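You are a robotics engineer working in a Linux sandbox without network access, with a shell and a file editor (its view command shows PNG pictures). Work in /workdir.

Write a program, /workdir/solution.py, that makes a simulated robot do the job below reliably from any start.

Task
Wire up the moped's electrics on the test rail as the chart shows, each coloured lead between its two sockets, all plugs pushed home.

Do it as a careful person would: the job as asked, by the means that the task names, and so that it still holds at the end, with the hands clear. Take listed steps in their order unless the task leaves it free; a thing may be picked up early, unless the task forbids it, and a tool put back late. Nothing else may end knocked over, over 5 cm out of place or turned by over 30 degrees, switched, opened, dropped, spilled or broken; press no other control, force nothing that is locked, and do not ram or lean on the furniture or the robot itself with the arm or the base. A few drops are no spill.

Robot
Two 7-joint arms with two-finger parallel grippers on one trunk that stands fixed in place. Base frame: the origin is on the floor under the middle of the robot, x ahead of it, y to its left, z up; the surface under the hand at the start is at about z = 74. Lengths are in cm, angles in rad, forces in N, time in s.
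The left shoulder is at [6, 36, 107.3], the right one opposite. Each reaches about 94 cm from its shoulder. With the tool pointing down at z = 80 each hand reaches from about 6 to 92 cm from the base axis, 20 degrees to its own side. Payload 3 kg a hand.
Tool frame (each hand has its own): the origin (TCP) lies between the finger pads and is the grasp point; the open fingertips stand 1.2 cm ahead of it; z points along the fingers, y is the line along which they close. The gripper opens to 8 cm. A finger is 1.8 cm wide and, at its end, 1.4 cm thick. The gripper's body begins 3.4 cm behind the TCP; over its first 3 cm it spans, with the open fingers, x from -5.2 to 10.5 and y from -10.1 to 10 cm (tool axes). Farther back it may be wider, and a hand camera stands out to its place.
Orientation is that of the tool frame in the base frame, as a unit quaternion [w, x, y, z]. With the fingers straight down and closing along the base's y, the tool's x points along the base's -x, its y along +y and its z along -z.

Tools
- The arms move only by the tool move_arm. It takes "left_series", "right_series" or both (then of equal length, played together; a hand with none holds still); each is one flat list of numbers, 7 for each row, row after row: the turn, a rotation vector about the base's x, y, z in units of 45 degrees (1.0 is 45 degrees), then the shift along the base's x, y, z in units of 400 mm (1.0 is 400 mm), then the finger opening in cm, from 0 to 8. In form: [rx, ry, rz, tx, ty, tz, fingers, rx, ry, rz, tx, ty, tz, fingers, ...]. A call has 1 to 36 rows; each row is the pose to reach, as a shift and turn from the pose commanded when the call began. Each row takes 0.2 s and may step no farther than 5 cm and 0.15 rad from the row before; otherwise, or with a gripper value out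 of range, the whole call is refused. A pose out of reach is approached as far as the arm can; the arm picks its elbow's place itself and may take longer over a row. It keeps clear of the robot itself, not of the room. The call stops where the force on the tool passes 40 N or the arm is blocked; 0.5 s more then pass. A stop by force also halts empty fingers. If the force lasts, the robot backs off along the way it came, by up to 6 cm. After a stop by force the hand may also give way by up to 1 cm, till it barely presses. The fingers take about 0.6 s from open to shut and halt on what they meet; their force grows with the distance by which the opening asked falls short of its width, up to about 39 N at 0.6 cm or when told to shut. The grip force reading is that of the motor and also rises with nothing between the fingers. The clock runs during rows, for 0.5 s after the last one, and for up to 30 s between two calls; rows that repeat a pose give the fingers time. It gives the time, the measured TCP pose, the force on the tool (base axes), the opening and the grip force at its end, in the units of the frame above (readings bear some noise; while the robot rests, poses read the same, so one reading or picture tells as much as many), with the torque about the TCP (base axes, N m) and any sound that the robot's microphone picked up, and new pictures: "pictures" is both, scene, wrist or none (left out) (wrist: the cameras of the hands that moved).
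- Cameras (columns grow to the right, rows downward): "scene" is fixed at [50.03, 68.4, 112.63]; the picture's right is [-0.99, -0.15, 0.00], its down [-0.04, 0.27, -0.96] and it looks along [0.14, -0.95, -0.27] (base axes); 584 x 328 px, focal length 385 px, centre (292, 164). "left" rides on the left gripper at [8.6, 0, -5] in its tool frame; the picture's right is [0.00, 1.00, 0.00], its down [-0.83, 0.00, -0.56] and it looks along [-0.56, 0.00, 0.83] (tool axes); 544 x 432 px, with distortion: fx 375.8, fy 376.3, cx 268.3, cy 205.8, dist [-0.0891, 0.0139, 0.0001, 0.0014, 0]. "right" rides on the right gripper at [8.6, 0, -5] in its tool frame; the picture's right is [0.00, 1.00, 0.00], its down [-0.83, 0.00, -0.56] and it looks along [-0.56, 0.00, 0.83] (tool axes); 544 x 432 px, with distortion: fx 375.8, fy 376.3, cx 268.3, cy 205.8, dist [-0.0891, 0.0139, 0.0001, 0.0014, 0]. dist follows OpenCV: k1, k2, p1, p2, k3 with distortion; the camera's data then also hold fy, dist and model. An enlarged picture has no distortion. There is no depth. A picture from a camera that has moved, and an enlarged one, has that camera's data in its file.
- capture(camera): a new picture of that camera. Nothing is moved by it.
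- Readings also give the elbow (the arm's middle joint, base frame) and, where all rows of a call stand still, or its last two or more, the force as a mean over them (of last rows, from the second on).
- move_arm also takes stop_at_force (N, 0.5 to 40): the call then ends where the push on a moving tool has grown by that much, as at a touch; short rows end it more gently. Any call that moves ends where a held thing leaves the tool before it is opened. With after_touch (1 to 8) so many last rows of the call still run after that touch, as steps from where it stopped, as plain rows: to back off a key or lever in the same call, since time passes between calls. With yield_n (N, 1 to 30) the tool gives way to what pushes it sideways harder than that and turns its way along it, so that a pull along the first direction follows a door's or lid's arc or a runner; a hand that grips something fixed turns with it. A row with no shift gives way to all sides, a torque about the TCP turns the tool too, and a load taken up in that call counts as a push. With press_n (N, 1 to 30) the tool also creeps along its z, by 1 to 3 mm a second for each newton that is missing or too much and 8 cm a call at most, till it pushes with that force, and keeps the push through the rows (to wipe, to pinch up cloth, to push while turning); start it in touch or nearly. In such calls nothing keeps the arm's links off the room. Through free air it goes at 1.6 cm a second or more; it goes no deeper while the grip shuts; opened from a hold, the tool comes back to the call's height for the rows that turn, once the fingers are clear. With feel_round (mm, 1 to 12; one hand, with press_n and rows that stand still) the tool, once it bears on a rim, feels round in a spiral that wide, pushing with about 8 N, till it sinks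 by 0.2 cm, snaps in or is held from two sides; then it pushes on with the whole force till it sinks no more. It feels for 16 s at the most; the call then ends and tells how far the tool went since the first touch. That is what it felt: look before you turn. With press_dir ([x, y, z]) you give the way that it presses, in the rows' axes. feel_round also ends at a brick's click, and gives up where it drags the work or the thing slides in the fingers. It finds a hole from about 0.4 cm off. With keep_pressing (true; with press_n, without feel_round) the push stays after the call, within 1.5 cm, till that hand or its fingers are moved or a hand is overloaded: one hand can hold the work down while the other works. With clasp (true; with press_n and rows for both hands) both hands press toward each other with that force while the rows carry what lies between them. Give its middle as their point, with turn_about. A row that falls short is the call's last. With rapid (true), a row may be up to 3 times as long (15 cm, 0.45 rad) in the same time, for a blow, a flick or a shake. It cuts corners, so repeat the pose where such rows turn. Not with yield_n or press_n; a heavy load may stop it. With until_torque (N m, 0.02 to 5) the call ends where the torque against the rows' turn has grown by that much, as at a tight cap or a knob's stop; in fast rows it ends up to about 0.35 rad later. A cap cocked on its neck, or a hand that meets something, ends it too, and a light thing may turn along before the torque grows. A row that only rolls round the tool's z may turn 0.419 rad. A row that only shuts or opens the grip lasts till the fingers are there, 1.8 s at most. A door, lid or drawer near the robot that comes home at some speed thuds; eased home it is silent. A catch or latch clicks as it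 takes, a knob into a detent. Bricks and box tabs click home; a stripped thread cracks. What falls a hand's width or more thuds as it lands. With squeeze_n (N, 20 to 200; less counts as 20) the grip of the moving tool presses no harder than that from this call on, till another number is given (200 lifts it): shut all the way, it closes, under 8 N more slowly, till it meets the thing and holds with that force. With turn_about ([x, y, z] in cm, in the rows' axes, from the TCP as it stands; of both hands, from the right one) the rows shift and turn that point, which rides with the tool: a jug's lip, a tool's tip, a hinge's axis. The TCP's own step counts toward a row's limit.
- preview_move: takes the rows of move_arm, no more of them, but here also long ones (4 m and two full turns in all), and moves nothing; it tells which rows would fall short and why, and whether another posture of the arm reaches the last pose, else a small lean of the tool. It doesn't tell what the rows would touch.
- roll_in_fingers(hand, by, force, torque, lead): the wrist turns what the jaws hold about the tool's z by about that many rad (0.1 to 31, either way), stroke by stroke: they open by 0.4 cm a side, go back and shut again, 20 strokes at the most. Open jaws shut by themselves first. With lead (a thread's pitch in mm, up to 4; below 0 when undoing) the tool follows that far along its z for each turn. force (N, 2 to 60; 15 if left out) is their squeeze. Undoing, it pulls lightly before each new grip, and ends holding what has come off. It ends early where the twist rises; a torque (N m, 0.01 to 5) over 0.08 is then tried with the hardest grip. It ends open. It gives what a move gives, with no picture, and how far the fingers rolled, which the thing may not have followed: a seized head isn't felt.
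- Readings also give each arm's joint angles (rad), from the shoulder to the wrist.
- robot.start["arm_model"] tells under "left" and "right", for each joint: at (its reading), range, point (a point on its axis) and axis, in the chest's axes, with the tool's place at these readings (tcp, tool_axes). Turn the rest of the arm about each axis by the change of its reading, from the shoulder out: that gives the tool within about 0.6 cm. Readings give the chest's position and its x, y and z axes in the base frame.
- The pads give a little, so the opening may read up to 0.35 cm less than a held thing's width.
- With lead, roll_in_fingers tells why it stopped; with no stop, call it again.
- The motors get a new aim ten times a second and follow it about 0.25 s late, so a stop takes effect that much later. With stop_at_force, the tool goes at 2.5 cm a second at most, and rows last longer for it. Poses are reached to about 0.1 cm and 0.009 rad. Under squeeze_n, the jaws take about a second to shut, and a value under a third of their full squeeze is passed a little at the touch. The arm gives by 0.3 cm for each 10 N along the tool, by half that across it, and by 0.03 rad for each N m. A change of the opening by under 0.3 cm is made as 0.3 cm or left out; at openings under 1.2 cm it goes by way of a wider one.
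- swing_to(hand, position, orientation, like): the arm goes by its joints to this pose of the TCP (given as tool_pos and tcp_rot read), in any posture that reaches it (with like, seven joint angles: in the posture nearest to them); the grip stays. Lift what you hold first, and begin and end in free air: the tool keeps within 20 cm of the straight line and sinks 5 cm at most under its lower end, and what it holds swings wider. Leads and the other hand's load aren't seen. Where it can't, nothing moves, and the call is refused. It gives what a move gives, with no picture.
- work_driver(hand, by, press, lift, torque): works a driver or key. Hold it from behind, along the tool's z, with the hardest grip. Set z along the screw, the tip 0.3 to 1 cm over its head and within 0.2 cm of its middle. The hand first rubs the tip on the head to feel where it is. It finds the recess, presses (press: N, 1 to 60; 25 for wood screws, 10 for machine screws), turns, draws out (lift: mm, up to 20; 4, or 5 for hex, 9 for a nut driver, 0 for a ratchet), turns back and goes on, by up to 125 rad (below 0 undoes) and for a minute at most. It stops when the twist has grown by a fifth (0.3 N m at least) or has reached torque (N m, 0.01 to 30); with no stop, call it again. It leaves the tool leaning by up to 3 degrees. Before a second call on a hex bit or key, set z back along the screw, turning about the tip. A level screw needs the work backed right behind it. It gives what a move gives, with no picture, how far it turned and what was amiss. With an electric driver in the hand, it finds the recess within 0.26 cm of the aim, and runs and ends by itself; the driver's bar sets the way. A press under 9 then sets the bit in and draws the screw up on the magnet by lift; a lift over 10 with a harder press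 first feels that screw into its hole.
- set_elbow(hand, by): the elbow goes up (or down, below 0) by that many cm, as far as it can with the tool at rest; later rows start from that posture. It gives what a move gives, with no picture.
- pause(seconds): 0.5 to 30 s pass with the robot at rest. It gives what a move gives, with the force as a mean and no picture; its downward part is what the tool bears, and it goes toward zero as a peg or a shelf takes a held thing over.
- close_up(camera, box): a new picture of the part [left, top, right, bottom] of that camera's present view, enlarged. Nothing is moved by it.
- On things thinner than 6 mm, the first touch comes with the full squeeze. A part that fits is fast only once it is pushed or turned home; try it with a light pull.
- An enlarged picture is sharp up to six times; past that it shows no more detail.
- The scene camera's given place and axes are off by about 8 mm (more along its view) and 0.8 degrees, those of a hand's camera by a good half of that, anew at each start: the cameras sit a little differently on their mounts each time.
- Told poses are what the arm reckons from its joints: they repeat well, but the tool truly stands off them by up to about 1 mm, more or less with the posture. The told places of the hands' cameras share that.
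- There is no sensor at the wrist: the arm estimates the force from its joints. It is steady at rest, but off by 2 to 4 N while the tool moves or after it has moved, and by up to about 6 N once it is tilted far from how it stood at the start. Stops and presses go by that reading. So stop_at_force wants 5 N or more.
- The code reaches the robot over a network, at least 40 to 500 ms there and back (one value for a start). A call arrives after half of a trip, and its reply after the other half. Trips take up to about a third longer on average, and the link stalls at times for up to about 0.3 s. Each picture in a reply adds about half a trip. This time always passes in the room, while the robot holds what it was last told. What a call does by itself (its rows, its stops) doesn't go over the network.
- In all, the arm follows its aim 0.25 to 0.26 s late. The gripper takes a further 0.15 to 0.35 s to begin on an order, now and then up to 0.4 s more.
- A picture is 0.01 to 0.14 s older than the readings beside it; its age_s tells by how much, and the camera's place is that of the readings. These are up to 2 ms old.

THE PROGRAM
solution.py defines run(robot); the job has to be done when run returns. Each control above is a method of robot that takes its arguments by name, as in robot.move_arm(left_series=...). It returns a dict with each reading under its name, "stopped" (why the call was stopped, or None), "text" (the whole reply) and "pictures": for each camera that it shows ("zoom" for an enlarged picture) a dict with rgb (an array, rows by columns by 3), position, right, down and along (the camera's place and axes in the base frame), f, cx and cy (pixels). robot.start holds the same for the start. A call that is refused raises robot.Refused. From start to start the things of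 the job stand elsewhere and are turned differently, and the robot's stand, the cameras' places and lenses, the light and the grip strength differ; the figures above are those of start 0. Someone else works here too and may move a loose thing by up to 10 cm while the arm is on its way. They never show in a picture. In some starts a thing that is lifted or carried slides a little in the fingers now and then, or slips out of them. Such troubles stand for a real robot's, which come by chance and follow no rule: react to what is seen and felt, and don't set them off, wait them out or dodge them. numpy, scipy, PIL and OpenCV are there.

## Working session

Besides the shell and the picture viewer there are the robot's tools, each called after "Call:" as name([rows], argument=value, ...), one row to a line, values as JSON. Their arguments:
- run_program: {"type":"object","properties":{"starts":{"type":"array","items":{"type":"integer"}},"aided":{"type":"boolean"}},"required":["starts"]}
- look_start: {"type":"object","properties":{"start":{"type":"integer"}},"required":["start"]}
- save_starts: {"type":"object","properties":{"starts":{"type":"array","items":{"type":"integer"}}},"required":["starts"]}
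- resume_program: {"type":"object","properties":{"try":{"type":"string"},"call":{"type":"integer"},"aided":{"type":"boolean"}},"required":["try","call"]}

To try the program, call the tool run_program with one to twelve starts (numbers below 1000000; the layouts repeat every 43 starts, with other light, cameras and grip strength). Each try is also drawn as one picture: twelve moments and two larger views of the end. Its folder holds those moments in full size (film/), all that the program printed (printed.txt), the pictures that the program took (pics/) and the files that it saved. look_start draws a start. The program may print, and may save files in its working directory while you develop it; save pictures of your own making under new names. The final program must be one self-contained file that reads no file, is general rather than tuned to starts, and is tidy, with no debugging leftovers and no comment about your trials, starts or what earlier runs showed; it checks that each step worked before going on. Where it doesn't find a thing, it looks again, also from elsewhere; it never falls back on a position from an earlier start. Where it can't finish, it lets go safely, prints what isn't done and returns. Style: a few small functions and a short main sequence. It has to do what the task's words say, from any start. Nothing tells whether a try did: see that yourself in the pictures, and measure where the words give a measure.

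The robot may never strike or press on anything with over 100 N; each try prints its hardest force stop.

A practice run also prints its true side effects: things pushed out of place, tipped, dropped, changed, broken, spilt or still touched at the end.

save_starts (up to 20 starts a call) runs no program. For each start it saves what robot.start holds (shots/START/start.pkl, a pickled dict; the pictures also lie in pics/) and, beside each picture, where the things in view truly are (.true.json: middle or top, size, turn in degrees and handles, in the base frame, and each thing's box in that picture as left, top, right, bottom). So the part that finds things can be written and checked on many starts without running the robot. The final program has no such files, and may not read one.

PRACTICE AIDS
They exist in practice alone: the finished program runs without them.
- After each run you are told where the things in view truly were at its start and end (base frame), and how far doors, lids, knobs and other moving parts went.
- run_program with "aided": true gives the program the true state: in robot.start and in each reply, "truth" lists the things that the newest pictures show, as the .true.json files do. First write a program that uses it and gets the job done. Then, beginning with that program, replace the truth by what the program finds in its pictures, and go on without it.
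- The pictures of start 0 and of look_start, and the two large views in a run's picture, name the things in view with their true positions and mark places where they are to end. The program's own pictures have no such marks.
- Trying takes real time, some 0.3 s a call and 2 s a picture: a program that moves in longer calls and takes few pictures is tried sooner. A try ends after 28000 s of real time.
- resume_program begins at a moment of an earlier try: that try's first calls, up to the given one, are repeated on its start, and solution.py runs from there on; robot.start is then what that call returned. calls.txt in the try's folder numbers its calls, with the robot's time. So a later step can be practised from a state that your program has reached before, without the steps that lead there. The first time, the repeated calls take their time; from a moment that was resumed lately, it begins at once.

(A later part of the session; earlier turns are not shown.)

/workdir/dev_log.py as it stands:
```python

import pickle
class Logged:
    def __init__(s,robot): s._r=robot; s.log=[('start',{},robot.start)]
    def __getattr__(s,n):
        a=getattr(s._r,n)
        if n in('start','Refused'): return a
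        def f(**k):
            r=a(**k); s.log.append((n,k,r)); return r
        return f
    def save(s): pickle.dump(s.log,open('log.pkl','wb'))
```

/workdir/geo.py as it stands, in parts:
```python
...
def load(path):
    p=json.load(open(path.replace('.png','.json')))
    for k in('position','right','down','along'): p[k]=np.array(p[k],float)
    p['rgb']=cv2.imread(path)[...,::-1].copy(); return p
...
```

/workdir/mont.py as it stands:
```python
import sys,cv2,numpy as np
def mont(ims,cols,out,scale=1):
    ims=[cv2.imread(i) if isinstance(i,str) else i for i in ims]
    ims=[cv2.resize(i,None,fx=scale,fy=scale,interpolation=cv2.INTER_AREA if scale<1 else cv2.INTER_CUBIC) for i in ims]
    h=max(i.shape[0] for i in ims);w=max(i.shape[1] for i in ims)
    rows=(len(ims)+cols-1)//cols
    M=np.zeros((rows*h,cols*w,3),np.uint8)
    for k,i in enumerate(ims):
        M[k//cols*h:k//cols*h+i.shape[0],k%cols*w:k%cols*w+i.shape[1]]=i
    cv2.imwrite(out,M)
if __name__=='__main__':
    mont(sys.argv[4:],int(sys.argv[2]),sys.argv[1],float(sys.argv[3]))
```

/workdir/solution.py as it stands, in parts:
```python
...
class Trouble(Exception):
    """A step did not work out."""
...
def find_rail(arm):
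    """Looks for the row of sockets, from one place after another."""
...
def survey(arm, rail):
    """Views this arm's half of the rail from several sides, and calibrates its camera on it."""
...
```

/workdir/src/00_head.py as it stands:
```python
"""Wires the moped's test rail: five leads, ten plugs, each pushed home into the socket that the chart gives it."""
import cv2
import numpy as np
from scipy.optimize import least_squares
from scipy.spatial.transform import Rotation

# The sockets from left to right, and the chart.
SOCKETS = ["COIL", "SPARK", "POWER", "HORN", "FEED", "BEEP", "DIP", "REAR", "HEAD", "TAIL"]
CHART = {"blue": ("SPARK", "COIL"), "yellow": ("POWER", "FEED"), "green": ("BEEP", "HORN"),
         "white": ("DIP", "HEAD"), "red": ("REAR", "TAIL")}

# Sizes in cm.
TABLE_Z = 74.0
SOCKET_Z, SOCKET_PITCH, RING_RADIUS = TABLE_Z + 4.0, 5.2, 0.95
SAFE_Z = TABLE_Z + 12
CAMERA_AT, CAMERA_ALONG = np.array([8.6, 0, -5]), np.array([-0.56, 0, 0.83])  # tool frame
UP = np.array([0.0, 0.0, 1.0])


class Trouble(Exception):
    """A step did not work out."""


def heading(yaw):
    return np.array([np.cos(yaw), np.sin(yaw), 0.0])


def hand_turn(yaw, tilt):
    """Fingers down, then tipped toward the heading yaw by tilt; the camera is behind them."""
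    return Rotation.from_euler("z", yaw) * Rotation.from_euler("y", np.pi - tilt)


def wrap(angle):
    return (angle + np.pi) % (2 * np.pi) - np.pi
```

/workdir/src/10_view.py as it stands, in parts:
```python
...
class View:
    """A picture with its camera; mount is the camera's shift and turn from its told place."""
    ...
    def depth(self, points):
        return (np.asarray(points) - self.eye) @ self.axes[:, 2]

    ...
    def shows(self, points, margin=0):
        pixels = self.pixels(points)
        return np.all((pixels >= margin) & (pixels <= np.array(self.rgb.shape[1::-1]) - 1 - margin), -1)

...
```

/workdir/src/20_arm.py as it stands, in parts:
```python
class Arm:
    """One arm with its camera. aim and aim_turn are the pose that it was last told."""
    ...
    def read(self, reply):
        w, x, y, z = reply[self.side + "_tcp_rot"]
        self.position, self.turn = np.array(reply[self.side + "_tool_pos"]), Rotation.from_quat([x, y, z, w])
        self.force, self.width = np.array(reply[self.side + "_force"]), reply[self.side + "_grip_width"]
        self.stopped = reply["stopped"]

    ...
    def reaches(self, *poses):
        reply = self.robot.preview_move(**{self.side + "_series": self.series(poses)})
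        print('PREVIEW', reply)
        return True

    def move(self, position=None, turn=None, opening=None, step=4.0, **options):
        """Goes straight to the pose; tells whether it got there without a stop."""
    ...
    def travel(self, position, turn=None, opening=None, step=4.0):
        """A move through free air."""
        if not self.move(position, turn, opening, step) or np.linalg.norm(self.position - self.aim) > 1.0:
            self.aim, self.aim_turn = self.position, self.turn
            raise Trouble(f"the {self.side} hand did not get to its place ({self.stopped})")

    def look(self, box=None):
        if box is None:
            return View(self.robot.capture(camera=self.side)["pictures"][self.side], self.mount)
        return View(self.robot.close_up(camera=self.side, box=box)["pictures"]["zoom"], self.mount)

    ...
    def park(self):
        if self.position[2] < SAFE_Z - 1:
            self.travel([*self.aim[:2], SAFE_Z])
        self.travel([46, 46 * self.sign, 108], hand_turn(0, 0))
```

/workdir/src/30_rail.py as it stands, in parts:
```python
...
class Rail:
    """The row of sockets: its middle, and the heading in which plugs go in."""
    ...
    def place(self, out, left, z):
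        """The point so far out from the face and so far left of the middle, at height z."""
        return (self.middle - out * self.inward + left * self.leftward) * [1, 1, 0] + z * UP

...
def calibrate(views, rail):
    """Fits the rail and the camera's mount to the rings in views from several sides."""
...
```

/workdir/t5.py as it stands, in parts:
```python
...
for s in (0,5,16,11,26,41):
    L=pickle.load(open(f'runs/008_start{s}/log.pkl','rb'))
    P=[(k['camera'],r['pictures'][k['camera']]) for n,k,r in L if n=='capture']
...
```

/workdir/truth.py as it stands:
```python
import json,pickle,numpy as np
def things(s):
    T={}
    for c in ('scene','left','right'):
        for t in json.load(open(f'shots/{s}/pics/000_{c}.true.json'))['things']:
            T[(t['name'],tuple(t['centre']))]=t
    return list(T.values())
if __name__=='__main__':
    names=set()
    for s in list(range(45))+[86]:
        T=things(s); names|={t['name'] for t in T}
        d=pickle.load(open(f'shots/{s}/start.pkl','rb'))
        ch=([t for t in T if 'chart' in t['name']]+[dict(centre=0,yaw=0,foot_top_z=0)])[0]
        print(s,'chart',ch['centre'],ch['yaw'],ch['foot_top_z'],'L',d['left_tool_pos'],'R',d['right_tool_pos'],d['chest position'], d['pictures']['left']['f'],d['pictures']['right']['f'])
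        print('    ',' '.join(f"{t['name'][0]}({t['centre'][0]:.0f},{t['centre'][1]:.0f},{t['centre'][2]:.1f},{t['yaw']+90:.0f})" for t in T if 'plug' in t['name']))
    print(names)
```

```bash
cd /workdir; python3 - <<'E'
p='/workdir/src/00_head.py'
s=open(p).read()
s=s.replace("SAFE_Z =","""BODY_RADIUS, BODY_HALF, PIN_LENGTH, SLEEVE_LENGTH = 0.65, 1.3, 1.4, 0.7
LYING_Z = TABLE_Z + BODY_RADIUS
SAFE_Z =""")
s=s.replace("# Sizes in cm.","""# Tints against the bench top: log(red / green), log(blue / green). White is told by its brightness.
TINTS = {"blue": (-0.38, 0.77), "green": (-0.71, -0.45), "red": (1.29, 0.03), "yellow": (0.31, -1.33)}

# Sizes in cm.""")
open(p,'w').write(s)
E
cat > src/40_plugs.py <<'E'
# ---------------------------------------------------------------- the leads

class Plug:
    """The middle of a plug's body, and the way that its pin points."""

    def __init__(self, colour, centre, yaw, pitch=0.0, match=0.0):
        self.colour, self.centre, self.yaw, self.pitch, self.match = colour, np.array(centre), yaw, pitch, match
        self.axis = heading(yaw) * np.cos(pitch) + UP * np.sin(pitch)
        self.side = heading(yaw + np.pi / 2)

    def at(self, along):
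        return self.centre + along * self.axis

    def circle(self, along, radius):
        angles = np.linspace(0, 2 * np.pi, 24, endpoint=False)[:, None]
        return self.at(along) + radius * (np.cos(angles) * self.side + np.sin(angles) * np.cross(self.axis, self.side))

    def outside(self, view, pixels, rear, front):
        """How many pixels these lie outside the outline of the part between two circles (along, radius)."""
        corners = view.pixels(np.r_[self.circle(*rear), self.circle(*front)])
        hull = corners[cv2.convexHull(corners.astype(np.float32), returnPoints=False)[:, 0]]
        edges = np.roll(hull, -1, 0) - hull
        normals = np.c_[edges[:, 1], -edges[:, 0]] / np.linalg.norm(edges, axis=1, keepdims=True)
        return (pixels @ normals.T - (hull * normals).sum(1)).max(1)

    def outside_body(self, view, pixels):
        return self.outside(view, pixels, (-BODY_HALF, BODY_RADIUS), (BODY_HALF, BODY_RADIUS))


def bench_colour(view, rail):
    """The bench top's colour in this picture."""
    out, left = np.meshgrid(np.arange(1, 30, 0.5), np.arange(-35, 35, 0.5))
    points = rail.place(0, 0, TABLE_Z) - out.reshape(-1, 1) * rail.inward + left.reshape(-1, 1) * rail.leftward
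    columns, rows = view.pixels(points[view.shows(points)]).round().astype(int).T
    return np.median(view.rgb[rows, columns], axis=0) + 3.0


def colour_shares(view, bench):
    """For each lead's colour, a picture of how much of each pixel has it (0 to 1)."""
    ratio = (cv2.GaussianBlur(view.rgb.astype(np.float32), (0, 0), 0.8) + 3) / bench.astype(np.float32)
    tint = np.log(ratio[..., ::2] / ratio[..., 1:2])
    shares = {}
    for colour, (a, b) in TINTS.items():
        along = (tint[..., 0] * a + tint[..., 1] * b) / (a * a + b * b)
        across = np.abs(tint[..., 0] * b - tint[..., 1] * a) / (a * a + b * b)
        shares[colour] = np.clip((along - 0.15) / 0.7, 0, 1) * (across < 0.55 * along)
    light = ratio.min(2)
    around = cv2.medianBlur(np.clip(light[::4, ::4] * 80, 0, 255).astype(np.uint8), 31) / 80
    around = np.maximum(cv2.resize(around, light.shape[::-1]), 0.6)
    shares["white"] = np.clip((light / around - 1.15) / 0.6, 0, 1) * (np.linalg.norm(tint - 0.08, axis=2) < 0.3)
    return {colour: share.astype(np.float32) for colour, share in shares.items()}


class Sight:
    """What one picture shows of the leads on the bench in front of the rail."""
    CELL = 0.15

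    def __init__(self, view, rail):
        self.view, self.rail, self.bench = view, rail, bench_colour(view, rail)
        self.shares = colour_shares(view, self.bench)
        x, y = np.meshgrid(np.arange(-40, 1.5, self.CELL), np.arange(-42, 42, self.CELL), indexing="ij")
        self.points = np.stack([x + rail.middle[0], y + rail.middle[1], np.full(x.shape, LYING_Z)], -1)
        self.seen = view.shows(self.points) & (rail.out(self.points) > 0.3)
        pixels = view.pixels(self.points).astype(np.float32)
        self.plans = {colour: cv2.remap(share, pixels, None, cv2.INTER_LINEAR) * self.seen
                      for colour, share in self.shares.items()}

    def guesses(self, colour):
        """Rough poses of whatever has a plug's shape in the plan view."""
        x, y = np.meshgrid(*[np.arange(-24, 25) * self.CELL] * 2, indexing="ij")
        yaws, scores = np.radians(np.arange(-180, 180, 12)), []
        for yaw in yaws:
            along, across = x * np.cos(yaw) + y * np.sin(yaw), np.abs(y * np.cos(yaw) - x * np.sin(yaw))
            parts = [(0.8, (np.abs(along) < 1.2) & (across < 0.55)),
                     (0.2, (np.abs(along + 2.3) < 0.5) & (across < 0.2)),
                     (-0.5, (np.abs(along) < 1.2) & (np.abs(across - 1.15) < 0.2)),
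                     (-0.3, (np.abs(along - 2.4) < 0.4) & (across < 0.5))]
            kernel = sum(weight * part / part.sum() for weight, part in parts)
            scores.append(cv2.filter2D(self.plans[colour], -1, kernel))
        best, way, guesses = np.max(scores, 0), np.argmax(scores, 0), []
        while best.max() > 0.45 and len(guesses) < 4:
            cell = np.unravel_index(best.argmax(), best.shape)
            guesses.append(Plug(colour, self.points[cell], yaws[way[cell]]))
            best[np.linalg.norm(self.points - self.points[cell], axis=2) < 1.3] = 0
        return guesses

    def plugs(self, colour):
        """The plugs of this colour that lie on the bench, the surest first."""
        fits = [min((fit_plug([self], Plug(colour, guess.centre, guess.yaw + flip)) for flip in (0, np.pi)),
                    key=lambda plug: -plug.match) for guess in self.guesses(colour)]
        fits = [plug for plug in fits if plug.match > 0.5 and self.view.shows(plug.circle(-2.3, 0.7)).all()
                and self.view.shows(plug.circle(1.5, 0.7)).all()]
        return distinct(fits)


def distinct(plugs):
    kept = []
    for plug in sorted(plugs, key=lambda plug: -plug.match):
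        if all(np.linalg.norm(plug.centre - other.centre) > 1.1 for other in kept):
            kept.append(plug)
    return kept


def fit_plug(sights, guess):
    """Fits a plug's outline to its colour in one picture, or with its height and slope in several."""
    patches = []
    for sight in sights:
        view = sight.view
        scale = view.focal[0] / view.depth(guess.centre)
        stride = int(scale / 14) + 1
        pixels = np.mgrid[:view.rgb.shape[1]:stride, :view.rgb.shape[0]:stride].reshape(2, -1).T
        pixels = pixels[np.abs(pixels - view.pixels(guess.centre)).max(1) < 4 * scale]
        pixels = pixels[guess.outside(view, pixels, (-2.4, 1.15), (2.0, 1.15)) < 0]
        shares = {colour: share[pixels[:, 1], pixels[:, 0]] for colour, share in sight.shares.items()}
        own = shares.pop(guess.colour)
        free = np.max(list(shares.values()), 0) < np.maximum(own, 0.25)
        patches.append((view, pixels[free], own[free], 0.7 + 0.02 * scale))

    def posed(x):
        return Plug(guess.colour, guess.centre + x[:3], guess.yaw + x[3], guess.pitch + x[4])

    def drawn(plug):
        parts = [((-BODY_HALF, BODY_RADIUS), (BODY_HALF, BODY_RADIUS)),
                 ((-BODY_HALF - SLEEVE_LENGTH, 0.28), (-BODY_HALF, 0.38)), ((-3.2, 0.19), (-BODY_HALF, 0.19))]
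        return np.concatenate([0.5 - 0.5 * np.tanh(np.min([plug.outside(view, pixels, *part) for part in parts], 0) / blur)
                               for view, pixels, _, blur in patches])

    def misses(x):
        plug, weight = posed(x), 3 if len(sights) > 1 else 100
        return np.r_[drawn(plug) - seen, weight * (plug.centre[2] - LYING_Z), weight * plug.pitch]

    seen = np.concatenate([own for _, _, own, _ in patches])
    if len(seen) < 50:
        return guess
    plug = posed(least_squares(misses, np.zeros(5), x_scale=0.2, xtol=1e-3, ftol=1e-3, max_nfev=20).x)
    model = drawn(plug)
    plug.match = 1 - np.abs(model - seen).sum() / max(model.sum(), 1)
    return plug


E
cat > t7.py <<'E'
import pickle,time,glob
from truth import things
exec(''.join(open(f).read() for f in sorted(glob.glob('src/[0-4]*.py'))))
np.set_printoptions(precision=2,suppress=True)
E=[]
for s in (0,5,16,11,26,41):
    L=pickle.load(open(f'runs/008_start{s}/log.pkl','rb'))
    T=[t for t in things(s) if 'plug' in t['name']]
    for c in('left','right'):
        P=[r['pictures'][c] for n,k,r in L if n=='capture' and k['camera']==c]
        d=pickle.load(open(f'shots/{s}/start.pkl','rb'))
        rail=Rail({0:[74.5,-10,78],5:[79.5,5,78],16:[79.5,-10,78],11:[79.5,10,78],26:[74.5,5,78],41:[74.5,5,78]}[s],0)
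        rail,m=calibrate([View(p) for p in P[-7:-2]],rail)
        for j in(-2,-1):
            t0=time.time(); S=Sight(View(P[j],m),rail); out=[]
            for col in CHART:
                for p in S.plugs(col):
                    t=min(T,key=lambda t:np.linalg.norm(p.centre-t['centre'])); e=p.centre-t['centre']; ey=np.degrees(wrap(p.yaw-np.radians(t['yaw']+90)))
                    E.append([j,e@p.axis,e@p.side,ey,p.match,list(CHART).index(col)])
                    out.append(f"{col[0]}{p.match:.2f}"+('!!' if np.linalg.norm(e)>.8 or abs(ey)>8 else ''))
            print(s,c,j,' '.join(out),'/',sum(S.view.shows(np.array(t['centre']),15) for t in T),round(time.time()-t0,1))
E=np.array(E)
for j in(-2,-1):
  for c in range(5):
    e=E[(E[:,0]==j)&(E[:,5]==c)]; 
    if len(e): print(j,list(CHART)[c],len(e),e[:,1:5].mean(0),e[:,1:5].std(0))
E
python3 t7.py
```

```text
0 left -2 b0.91 b0.91 y0.89 g0.88 g0.83 r0.92 r0.90 / 7 6.7
0 left -1 b0.94 g0.91 g0.88 r0.95 r0.93 / 6 5.5
0 right -2 y0.90 y0.90 g0.92 w0.88 w0.84 r0.94 r0.92 / 7 6.6
0 right -1 y0.92 y0.92 w0.84 w0.74 r0.96 r0.96 / 6 5.6
5 left -2 b0.92 b0.92 y0.87 g0.92 g0.91 r0.93 r0.91 / 8 6.5
5 left -1 b0.95 g0.94 g0.94 r0.96 / 5 5.3
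5 right -2 y0.89 y0.89 g0.92 g0.91 w0.89 w0.88 r0.92 r0.92 / 8 6.7
5 right -1 y0.91 y0.91 w0.90 r0.96 r0.94 / 5 5.8
16 left -2 b0.91 b0.90 y0.89 y0.88 g0.90 g0.90 w0.79!! w0.68!! r0.91 r0.86 / 8 7.8
16 left -1 b0.94 b0.93 g0.94 g0.91 r0.97 / 5 5.5
16 right -2 y0.89 y0.84 g0.93 g0.93 w0.87 w0.86 r0.93 r0.93 / 8 6.5
16 right -1 y0.92 y0.90 w0.87 r0.95 r0.94 / 6 5.3
11 left -2 b0.91 b0.91 y0.88 y0.86 g0.91 g0.90 r0.92 r0.90 / 8 6.3
11 left -1 b0.96 b0.94 g0.95 g0.95 r0.95 r0.94 / 6 6.3
11 right -2 y0.88 y0.88 g0.94 g0.93 w0.87 w0.86 r0.93 r0.92 / 8 6.7
11 right -1 y0.91 y0.91 w0.90 w0.83 r0.95 r0.95 / 6 5.3
26 left -2 b0.92 b0.91 y0.88 y0.88 g0.90 g0.89 r0.92 r0.92 / 8 6.4
26 left -1 b0.95 b0.93 g0.94 g0.93 w0.59!! w0.52!! r0.94 r0.94 / 6 5.1
26 right -2 b0.93 y0.90 y0.90 g0.94 g0.94 w0.89 w0.87 r0.94 r0.93 / 8 5.2
26 right -1 y0.92 y0.92 w0.87 w0.81 r0.96 / 5 3.6
41 left -2 b0.92 b0.91 y0.90 g0.89 g0.89 r0.92 r0.92 / 7 4.5
41 left -1 b0.95 b0.95 g0.93 g0.92 r0.95 r0.94 / 6 3.7
41 right -2 y0.89 y0.88 g0.93 g0.93 w0.87 w0.86 r0.93 r0.92 / 8 4.7
41 right -1 y0.92 y0.91 w0.76 r0.96 r0.96 / 5 5.1
-2 blue 13 [-0.3  -0.09  0.17  0.91] [0.1  0.12 0.41 0.01]
-2 yellow 21 [-0.2  -0.05 -0.05  0.88] [0.09 0.07 0.57 0.01]
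-2 green 23 [-0.29 -0.05  0.24  0.91] [0.08 0.11 0.43 0.02]
-2 white 14 [ 0.38  0.17 14.78  0.85] [ 2.58  1.12 37.23  0.05]
-2 red 24 [-0.24 -0.04 -0.11  0.92] [0.09 0.1  0.63 0.02]
-1 blue 10 [-0.25 -0.07 -0.03  0.94] [0.07 0.08 0.41 0.01]
-1 yellow 12 [-0.14 -0.    0.07  0.91] [0.05 0.04 0.43 0.01]
-1 green 12 [-0.26 -0.05 -0.15  0.93] [0.05 0.1  0.46 0.02]
-1 white 11 [-0.36  0.15 -3.99  0.79] [ 1.2   0.97 39.11  0.12]
-1 red 21 [-0.21  0.   -0.1   0.95] [0.09 0.09 0.46 0.01]
```

```bash
cd /workdir; python3 - <<'E'
p='/workdir/src/00_head.py'
s=open(p).read()
s=s.replace("= 0.65, 1.3, 1.4, 0.7","= 0.65, 1.3, 1.3, 0.8")
s=s.replace("UP = np","""TILT = np.radians(22)  # keeps the gripper off the rail, and its camera off the bench
GRIP_Z, GRIP_BACK = TABLE_Z + 1.44, 0.5  # the TCP at a pick: its height, and how far behind the body's middle
FINGER_ROW = 315  # the fingers may show below this row of a hand's picture
UP = np""")
open(p,'w').write(s)
p='/workdir/src/40_plugs.py'
s=open(p).read()
s=s.replace("""        self.seen = view.shows(self.points) & (rail.out(self.points) > 0.3)
        pixels = view.pixels(self.points).astype(np.float32)
""","""        pixels = view.pixels(self.points).astype(np.float32)
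        self.seen = view.shows(self.points) & (pixels[..., 1] < FINGER_ROW) & (rail.out(self.points) > 0.3)
""")
s=s.replace("""        x, y = np.meshgrid(*[np.arange(-24, 25)""","""        thick = cv2.blur(self.plans[colour], (7, 7)) > 0.5
        if not thick.any():
            return []
        part = tuple(slice(max(cells.min() - 25, 0), cells.max() + 26) for cells in np.nonzero(thick))
        plan, points = self.plans[colour][part], self.points[part]
        x, y = np.meshgrid(*[np.arange(-24, 25)""")
s=s.replace("""            kernel = sum(weight * part / part.sum() for weight, part in parts)
            scores.append(cv2.filter2D(self.plans[colour], -1, kernel))""","""            kernel = sum(weight * area / area.sum() for weight, area in areas)
            scores.append(cv2.filter2D(plan, -1, kernel, borderType=cv2.BORDER_CONSTANT))""").replace("parts = [(0.8,","areas = [(0.8,")
s=s.replace("Plug(colour, self.points[cell]","Plug(colour, points[cell]").replace("self.points - self.points[cell]","points - points[cell]")
open(p,'w').write(s)
p='/workdir/src/20_arm.py'
s=open(p).read()
s=s.replace("""        print('PREVIEW', reply)
        return True""","""        return "fall short" not in reply["text"]""")
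open(p,'w').write(s)
E
cat src/[0-4]*.py dev_log.py > solution.py; cat >> solution.py <<'E'
def note(*a): print(*a,file=open('notes.txt','a'))
def overview(arms):
    plugs={c:[] for c in CHART}
    for a in arms:
        a.travel([*a.aim[:2],max(a.aim[2],95)])
        turn=hand_turn(0,np.radians(-8)); a.travel(a.rail.place(11,14*a.sign,TABLE_Z)-turn.apply(CAMERA_AT+39*CAMERA_ALONG),turn,opening=2.6)
    for a in arms:
        S=Sight(a.look(),a.rail)
        for c in CHART: plugs[c]+=S.plugs(c)
    return {c:distinct(p) for c,p in plugs.items()}
def run(robot):
    robot=Logged(robot); np.set_printoptions(precision=2,suppress=True)
    try:
        L,R=Arm(robot,'left'),Arm(robot,'right')
        R.park(); rail=find_rail(L)
        for a in (L,R): survey(a,rail); a.park()
        for colour in ['blue','green','white','yellow','red']:
          todo=sorted(SOCKETS.index(n) for n in CHART[colour])
          while todo:
            P=overview([L,R]); note('seen',{c:[(p.centre[:2].round(1).tolist(),round(np.degrees(p.yaw))) for p in v] for c,v in P.items()})
            ps=sorted(P[colour][:len(todo)],key=lambda p:-p.centre[1])
            if len(todo)==2:
                i=0 if np.mean([p.centre[1] for p in ps])<rail.sockets[todo,1].mean() else 1
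            else: i=0
            p=ps[i]; k=todo.pop(i)
            a,o=(L,R) if p.centre[1]+rail.sockets[k,1]>0 else (R,L)
            o.park()
            room=a.rail.out(p.centre); lim=np.arcsin(np.clip((room-1)/10.5,0,1))
            yaw=np.clip(p.yaw,-lim,lim) if lim<1.5 else p.yaw
            turn=hand_turn(yaw,TILT); g=p.at(0)-GRIP_BACK*heading(yaw); g[2]=GRIP_Z
            a.travel(g-turn.apply([0,0,7]),turn,opening=2.5+2.5*abs(np.sin(p.yaw-yaw)))
            q=fit_plug([Sight(a.look(),a.rail)],p); note(colour,k,a.side,'near',q.centre-p.centre,q.match,'yaw',np.degrees([p.yaw,yaw]))
            a.travel(g+UP*2,turn)
            a.move(g,step=0.6,stop_at_force=8); note('down',a.position-g,a.stopped)
            a.move(opening=0); note('width',a.width); z0=a.position[2]
            a.travel(a.aim+UP*4.5); a.look([178,288,358,432])
            turn=hand_turn(a.rail.yaw,TILT); home=a.rail.sockets[k]-a.rail.inward*(BODY_HALF+GRIP_BACK)+UP*(z0-LYING_Z)
            back=max(a.rail.out(a.aim),5)
            a.travel(a.aim+UP*3,turn,step=2)
            a.travel(home-a.rail.inward*(back-1.8)+UP*3,step=2)
            a.travel(home-a.rail.inward*2.5,step=1.5); a.look(); a.look([178,288,358,432])
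            a.travel(home-a.rail.inward*1.55)
            a.move(home,step=0.3,stop_at_force=12); note('in',a.position-home,a.force,bool(a.stopped))
            r=robot.move_arm(**{a.side+'_series':[0.]*7*10},press_n=28,press_dir=list(a.rail.inward)); a.read(r); a.aim,a.aim_turn=a.position,a.turn
            note('pressed',a.position-home,a.force,r['stopped'],r['text'].split('\n')[-1],r['clock']); a.look([178,288,358,432])
            a.move(opening=2.4); a.travel(a.aim-turn.apply([0,0,5])); a.look()
            a.travel(a.aim+UP*6-a.rail.inward*3)
        overview([L,R])
    finally: robot.save()
E
```

```text
(no output)
```

Call:
run_program(starts=[0,11])

```text
start 0: the program crashed; ended at 66 s after 43 calls; force stops 0; side effects: none; picture: runs/009_start0/film.png
truly, at the start (base frame, cm): blue lead middle [56.9, 13.1, 74.3]; blue plug middle [67.7, 15.2, 74.6], turned -92.0 degrees; blue plug middle [67.6, 10.4, 74.6], turned -92.0 degrees; yellow lead middle [54.3, -22.6, 74.3]; yellow plug middle [65.1, -20.4, 74.6], turned -91.0 degrees; yellow plug middle [65.0, -25.2, 74.6], turned -91.0 degrees; green lead middle [55.8, 6.0, 74.3]; green plug middle [66.8, 5.3, 74.6], turned -106.0 degrees; green plug middle [65.5, 0.7, 74.6], turned -106.0 degrees; white lead middle [57.7, -36.1, 74.3]; white plug middle [66.2, -29.1, 74.6], turned -63.0 degrees; white plug middle [68.4, -33.4, 74.6], turned -63.0 degrees; red lead middle [54.5, -7.1, 74.3]; red plug middle [65.5, -6.9, 74.6], turned -101.0 degrees; red plug middle [64.5, -11.6, 74.6], turned -101.0 degrees; wiring chart middle [93.2, -5.7, 95.8], turned -94.0 degrees
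truly, at the end (base frame, cm): blue lead middle [57.5, 12.1, 74.4]; blue plug middle [67.7, 15.3, 74.7], turned -90.0 degrees; blue plug middle [68.8, 10.6, 74.7], turned -86.0 degrees; yellow lead middle [54.3, -22.6, 74.3]; yellow plug middle [65.1, -20.4, 74.6], turned -91.0 degrees; yellow plug middle [65.0, -25.2, 74.6], turned -91.0 degrees; green lead middle [55.7, 6.0, 74.3]; green plug middle [66.8, 5.3, 74.7], turned -106.0 degrees; green plug middle [65.5, 0.7, 74.6], turned -106.0 degrees; white lead middle [57.7, -36.1, 74.3]; white plug middle [66.2, -29.1, 74.6], turned -63.0 degrees; white plug middle [68.4, -33.4, 74.6], turned -63.0 degrees; red lead middle [54.5, -7.1, 74.3]; red plug middle [65.5, -6.9, 74.6], turned -101.0 degrees; red plug middle [64.5, -11.6, 74.6], turned -101.0 degrees; wiring chart middle [93.2, -5.7, 95.8], turned -94.0 degrees
Traceback (most recent call last):
  File "solution.py", line 463, in run
    a.travel(home-a.rail.inward*(back-1.8)+UP*3,step=2)
    ~~~~~~~~^^^^^^^^^^^^^^^^^^^^^^^^^^^^^^^^^^^^^^^^^^^
  File "solution.py", line 136, in travel
    raise Trouble(f"the {self.side} hand did not get to its place ({self.stopped})")
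<run_path>.Trouble: the left hand did not get to its place (stopped in row 1 (left hand): the held thing left the tool; the commanded pose is now the measured one)

start 11: the program crashed; ended at 160 s after 110 calls; force stops 0; side effects: none; picture: runs/009_start11/film.png
truly, at the start (base frame, cm): blue lead middle [59.1, 31.0, 74.3]; blue plug middle [70.1, 32.0, 74.6], turned -97.0 degrees; blue plug middle [69.5, 27.2, 74.6], turned -97.0 degrees; yellow lead middle [56.7, 3.3, 74.3]; yellow plug middle [67.5, 5.5, 74.6], turned -91.0 degrees; yellow plug middle [67.4, 0.7, 74.6], turned -91.0 degrees; green lead middle [58.9, 20.6, 74.3]; green plug middle [70.6, 20.9, 74.6], turned -92.0 degrees; green plug middle [68.4, 17.4, 74.6], turned -94.0 degrees; white lead middle [53.9, -5.2, 74.3]; white plug middle [64.9, -6.0, 74.6], turned -107.0 degrees; white plug middle [63.5, -10.5, 74.6], turned -107.0 degrees; red lead middle [64.6, 12.2, 74.3]; red plug middle [75.3, 12.7, 74.6], turned -98.0 degrees; red plug middle [75.1, 7.9, 74.6], turned -101.0 degrees
truly, at the end (base frame, cm): blue lead middle [67.8, 31.2, 76.1]; blue plug middle [78.4, 33.4, 78.0], turned -90.0 degrees; blue plug middle [78.2, 28.2, 78.0], turned -90.0 degrees; yellow lead middle [56.7, 3.3, 74.3]; yellow plug middle [67.5, 5.5, 74.6], turned -91.0 degrees; yellow plug middle [67.4, 0.7, 74.6], turned -91.0 degrees; green lead middle [62.9, 11.7, 74.3]; green plug middle [70.6, 20.8, 74.7], turned -68.0 degrees; green plug middle [75.3, 5.8, 74.7], turned -105.0 degrees; white lead middle [53.9, -5.2, 74.3]; white plug middle [64.9, -6.0, 74.6], turned -107.0 degrees; white plug middle [63.5, -10.5, 74.6], turned -107.0 degrees; red lead middle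 [65.0, 11.7, 74.3]; red plug middle [76.1, 12.6, 74.6], turned -99.0 degrees; red plug middle [75.2, 7.9, 74.6], turned -100.0 degrees; wiring chart middle [98.2, 9.7, 95.8], turned -92.0 degrees
Traceback (most recent call last):
  File "solution.py", line 443, in run
    P=overview([L,R]); note('seen',{c:[(p.centre[:2].round(1).tolist(),round(np.degrees(p.yaw))) for p in v] for c,v in P.items()})
  File "solution.py", line 429, in overview
    turn=hand_turn(0,np.radians(-8)); a.travel(a.rail.place(11,14*a.sign,TABLE_Z)-turn.apply(CAMERA_AT+39*CAMERA_ALONG),turn,opening=2.6)
                                      ~~~~~~~~^^^^^^^^^^^^^^^^^^^^^^^^^^^^^^^^^^^^^^^^^^^^^^^^^^^^^^^^^^^^^^^^^^^^^^^^^^^^^^^^^^^^^^^^^^^
  File "solution.py", line 136, in travel
    raise Trouble(f"the {self.side} hand did not get to its place ({self.stopped})")
<run_path>.Trouble: the left hand did not get to its place (None)
```

```bash
cd /workdir; cut -c1-330 runs/009_start0/notes.txt runs/009_start11/notes.txt; cat > show.py <<'E'
import pickle,sys,cv2
from mont import mont
def pics(run):
    L=pickle.load(open(f'runs/{run}/log.pkl','rb'))
    return [(i,n,k,list(r['pictures'].values())[0]) for i,(n,k,r) in enumerate(L) if n in('capture','close_up')]
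def lab(i,p):
    im=p['rgb'][...,::-1].copy(); cv2.putText(im,str(i),(5,25),0,0.9,(255,255,255),2); return im
if __name__=='__main__':
    ims=[]
    for spec in sys.argv[3:]:
        run,a,b=spec.split(':'); ims+=[lab(i,p) for i,n,k,p in pics(run) if int(a)<=i<=int(b)]
    mont(ims,int(sys.argv[1]),'tmp/a.png',float(sys.argv[2])); print(len(ims))
E
python3 show.py 5 0.68 009_start0:37:99 009_start11:37:200
```

```text
seen {'blue': [([67.3, 15.2], -1), ([67.2, 10.4], -1)], 'yellow': [([64.8, -20.4], -2), ([64.8, -25.2], -1)], 'green': [([65.2, 0.9], -15), ([66.4, 5.4], -16)], 'white': [([68.3, -33.5], 26), ([66.1, -29.2], 26)], 'red': [([65.2, -6.7], -11), ([64.3, -11.5], -11)]}
blue 1 left near [-0.03  0.03 -0.  ] 0.9170225998248716 yaw [-1.21 -1.21]
down [-0.02 -0.03  0.08] None
width 1.16
seen {'blue': [([69.8, 31.8], -8), ([69.2, 27.0], -7)], 'yellow': [([67.0, 0.5], -2), ([67.3, 5.5], -1)], 'green': [([70.4, 20.9], -2), ([68.2, 17.4], -3)], 'white': [([64.7, -5.9], -17), ([63.3, -10.5], -17)], 'red': [([75.1, 12.8], -7), ([74.8, 7.7], -12)]}
blue 0 left near [-0.    0.04 -0.  ] 0.9273776929661439 yaw [-7.62 -7.62]
down [0.02 0.02 0.05] None
width 1.17
in [-0.49  0.07 -0.01] [-1.2 -0.5 -1.2] True
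pressed [ 0.01  0.07 -0.01] [-27.3   1.3   6.1] None heard: snap 72.1
seen {'blue': [([71.1, 25.0], -31)], 'yellow': [([67.0, 0.5], -2), ([67.1, 5.3], -1)], 'green': [([68.2, 17.5], -3), ([70.4, 21.0], -2)], 'white': [([63.3, -10.4], -17), ([64.7, -5.8], -17)], 'red': [([75.1, 12.8], -8), ([74.9, 8.0], -11)]}
blue 1 left near [-0.02  0.12  0.  ] 0.9575106331646487 yaw [-31.47 -31.47]
down [ 0.84 -0.05  0.03] None
width 1.2
in [-0.34  0.08 -0.02] [-0.9  0.5  0. ] True
pressed [ 0.54  0.08 -0.03] [-29.    2.4   3.2] None chest axes: [[1.0, 0.0, 0.0008], [0.0, 1.0, 0.0], [-0.0008, 0.0, 1.0]] 111.5
seen {'blue': [([79.7, 28.4], 0)], 'yellow': [([67.2, 0.8], -1), ([67.1, 5.4], -2)], 'green': [([70.3, 20.7], -3), ([68.2, 17.5], -4)], 'white': [([64.7, -5.8], -16), ([63.3, -10.5], -17)], 'red': [([75.1, 12.8], -8), ([74.9, 8.0], -11)]}
green 5 left near [-0.08 -0.25 -0.  ] 0.9431176905451109 yaw [-3.62 -3.62]
down [ 0.85 -0.12  0.03] None
width 1.17
in [-0.37 -0.11 -0.04] [-2.6 -1.2 -1.7] True
pressed [ 0.04 -0.15 -0.46] [-23.7   3.1  -1.7] None chest axes: [[1.0, 0.0, 0.0004], [0.0, 1.0, -0.0001], [-0.0004, 0.0001, 1.0]] 152.3
22
```

View /workdir/tmp/a.png

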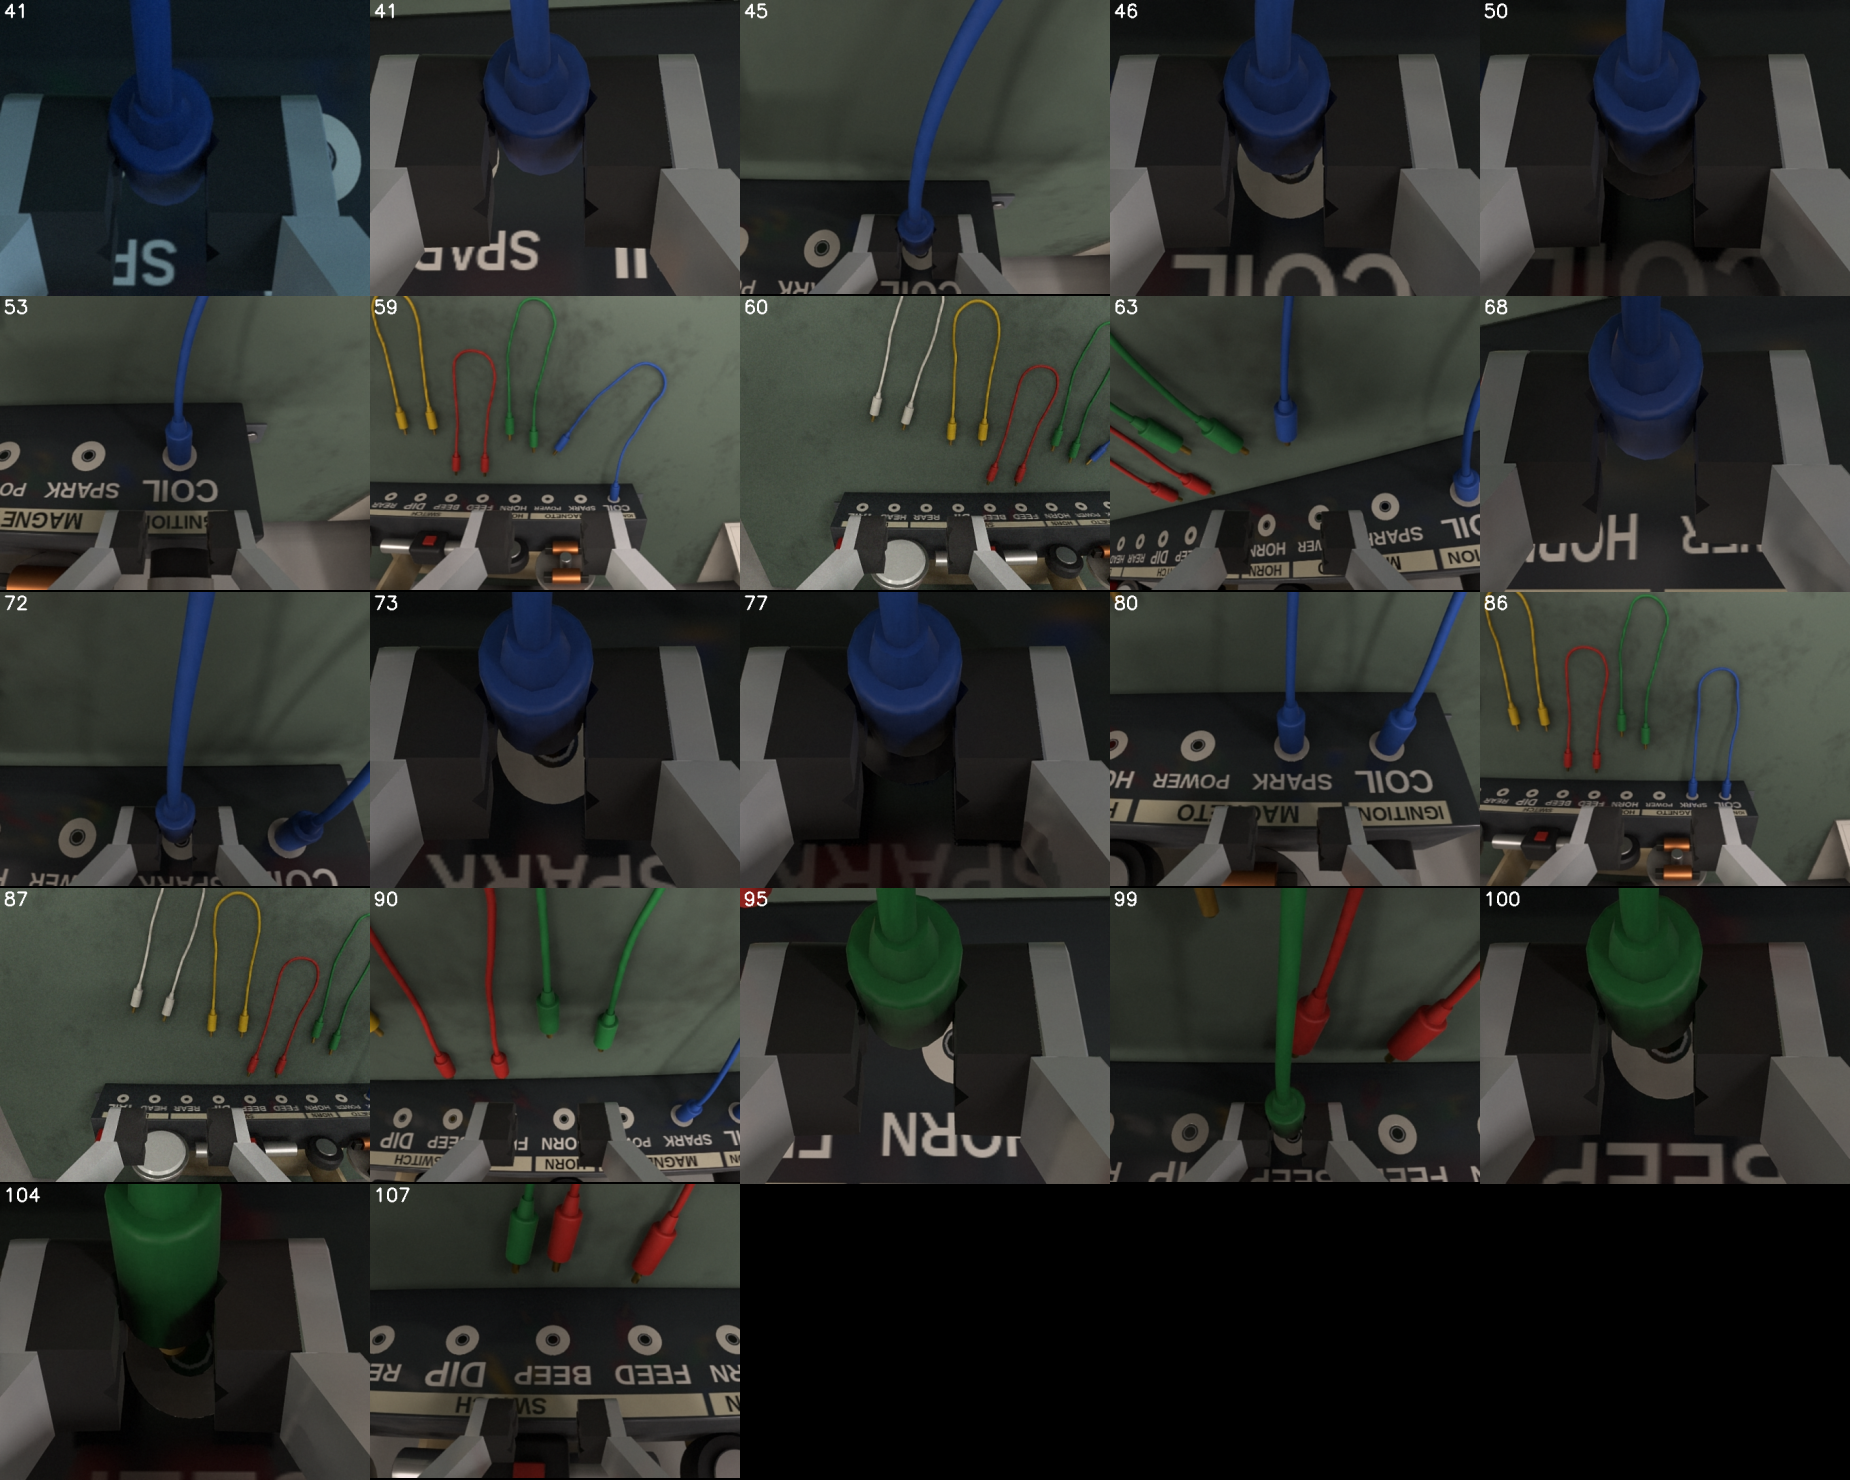

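```bash
cd /workdir; python3 - <<'E'
p='/workdir/src/20_arm.py'
s=open(p).read()
s=s.replace("""        if not self.move(position, turn, opening, step) or np.linalg.norm(self.position - self.aim) > 1.0:
            self.aim, self.aim_turn = self.position, self.turn
            raise Trouble(f"the {self.side} hand did not get to its place ({self.stopped})")
""","""        arrived = self.move(position, turn, opening, step)
        miss, twist = self.position - self.aim, (self.turn * self.aim_turn.inv()).as_rotvec()
        self.aim = self.aim + miss * (0.4 if np.linalg.norm(miss) < 0.2 else 1)
        self.aim_turn = Rotation.from_rotvec(twist * (0.4 if np.linalg.norm(twist) < 0.012 else 1)) * self.aim_turn
        if not arrived or np.linalg.norm(miss) > 1.5:
            raise Trouble(f"the {self.side} hand did not get to its place ({self.stopped})")
""")
open(p,'w').write(s)
s=open('/workdir/solution.py').read()
s=s[s.index('def note('):]
a=s.index("            p=ps[i]; k=todo.pop(i)"); b=s.index("        overview([L,R])\n    finally")
body=s[a:b].replace("k=todo.pop(i)","k=todo[i]").replace("note('in',","depth=a.position[0]-home[0]; note('in',")
body=body.replace("a.travel(home-a.rail.inward*2.5,step=1.5); a.look(); a.look([178,288,358,432])","a.travel(home-a.rail.inward*2.3-UP*1.5,step=1.5); a.look([178,270,358,414]); a.travel(home-a.rail.inward*2.3); a.look([178,270,358,414])")
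body=body.replace("a.travel(a.aim+UP*4.5); a.look([178,288,358,432])","a.travel(a.aim+UP*4.5)")
body=body.replace("            r=robot.move_arm","            if depth<-1.2: a.travel(home-a.rail.inward*3); raise Trouble('miss')\n            r=robot.move_arm")
body=body.replace("a.look([178,288,358,432])\n            a.move(opening=2.4)","a.move(a.aim-a.rail.inward*0.6); note('eased',a.position-home,a.force)\n            a.move(opening=2.4)")
body="            try:\n"+''.join('  '+l+'\n' for l in body.splitlines())+"              todo.pop(i)\n            except Trouble as e:\n              note('TROUBLE',e); a.move(opening=2.5); a.move(a.aim+UP*8); tries+=1\n              if tries>5: return\n"
s=s[:a]+body+s[b:]
s=s.replace("        for colour in ['blue','green','white','yellow','red']:","        tries=0\n        for colour in ['blue','white','yellow','red','green']:").replace("ps=sorted(P[colour][:len(todo)]","ps=sorted([p for p in P[colour] if rail.out(p.centre)>1.5][:len(todo)]")
open('/workdir/v1.py','w').write(s)
E
cat src/[0-4]*.py dev_log.py v1.py > solution.py
```

```text
(no output)
```

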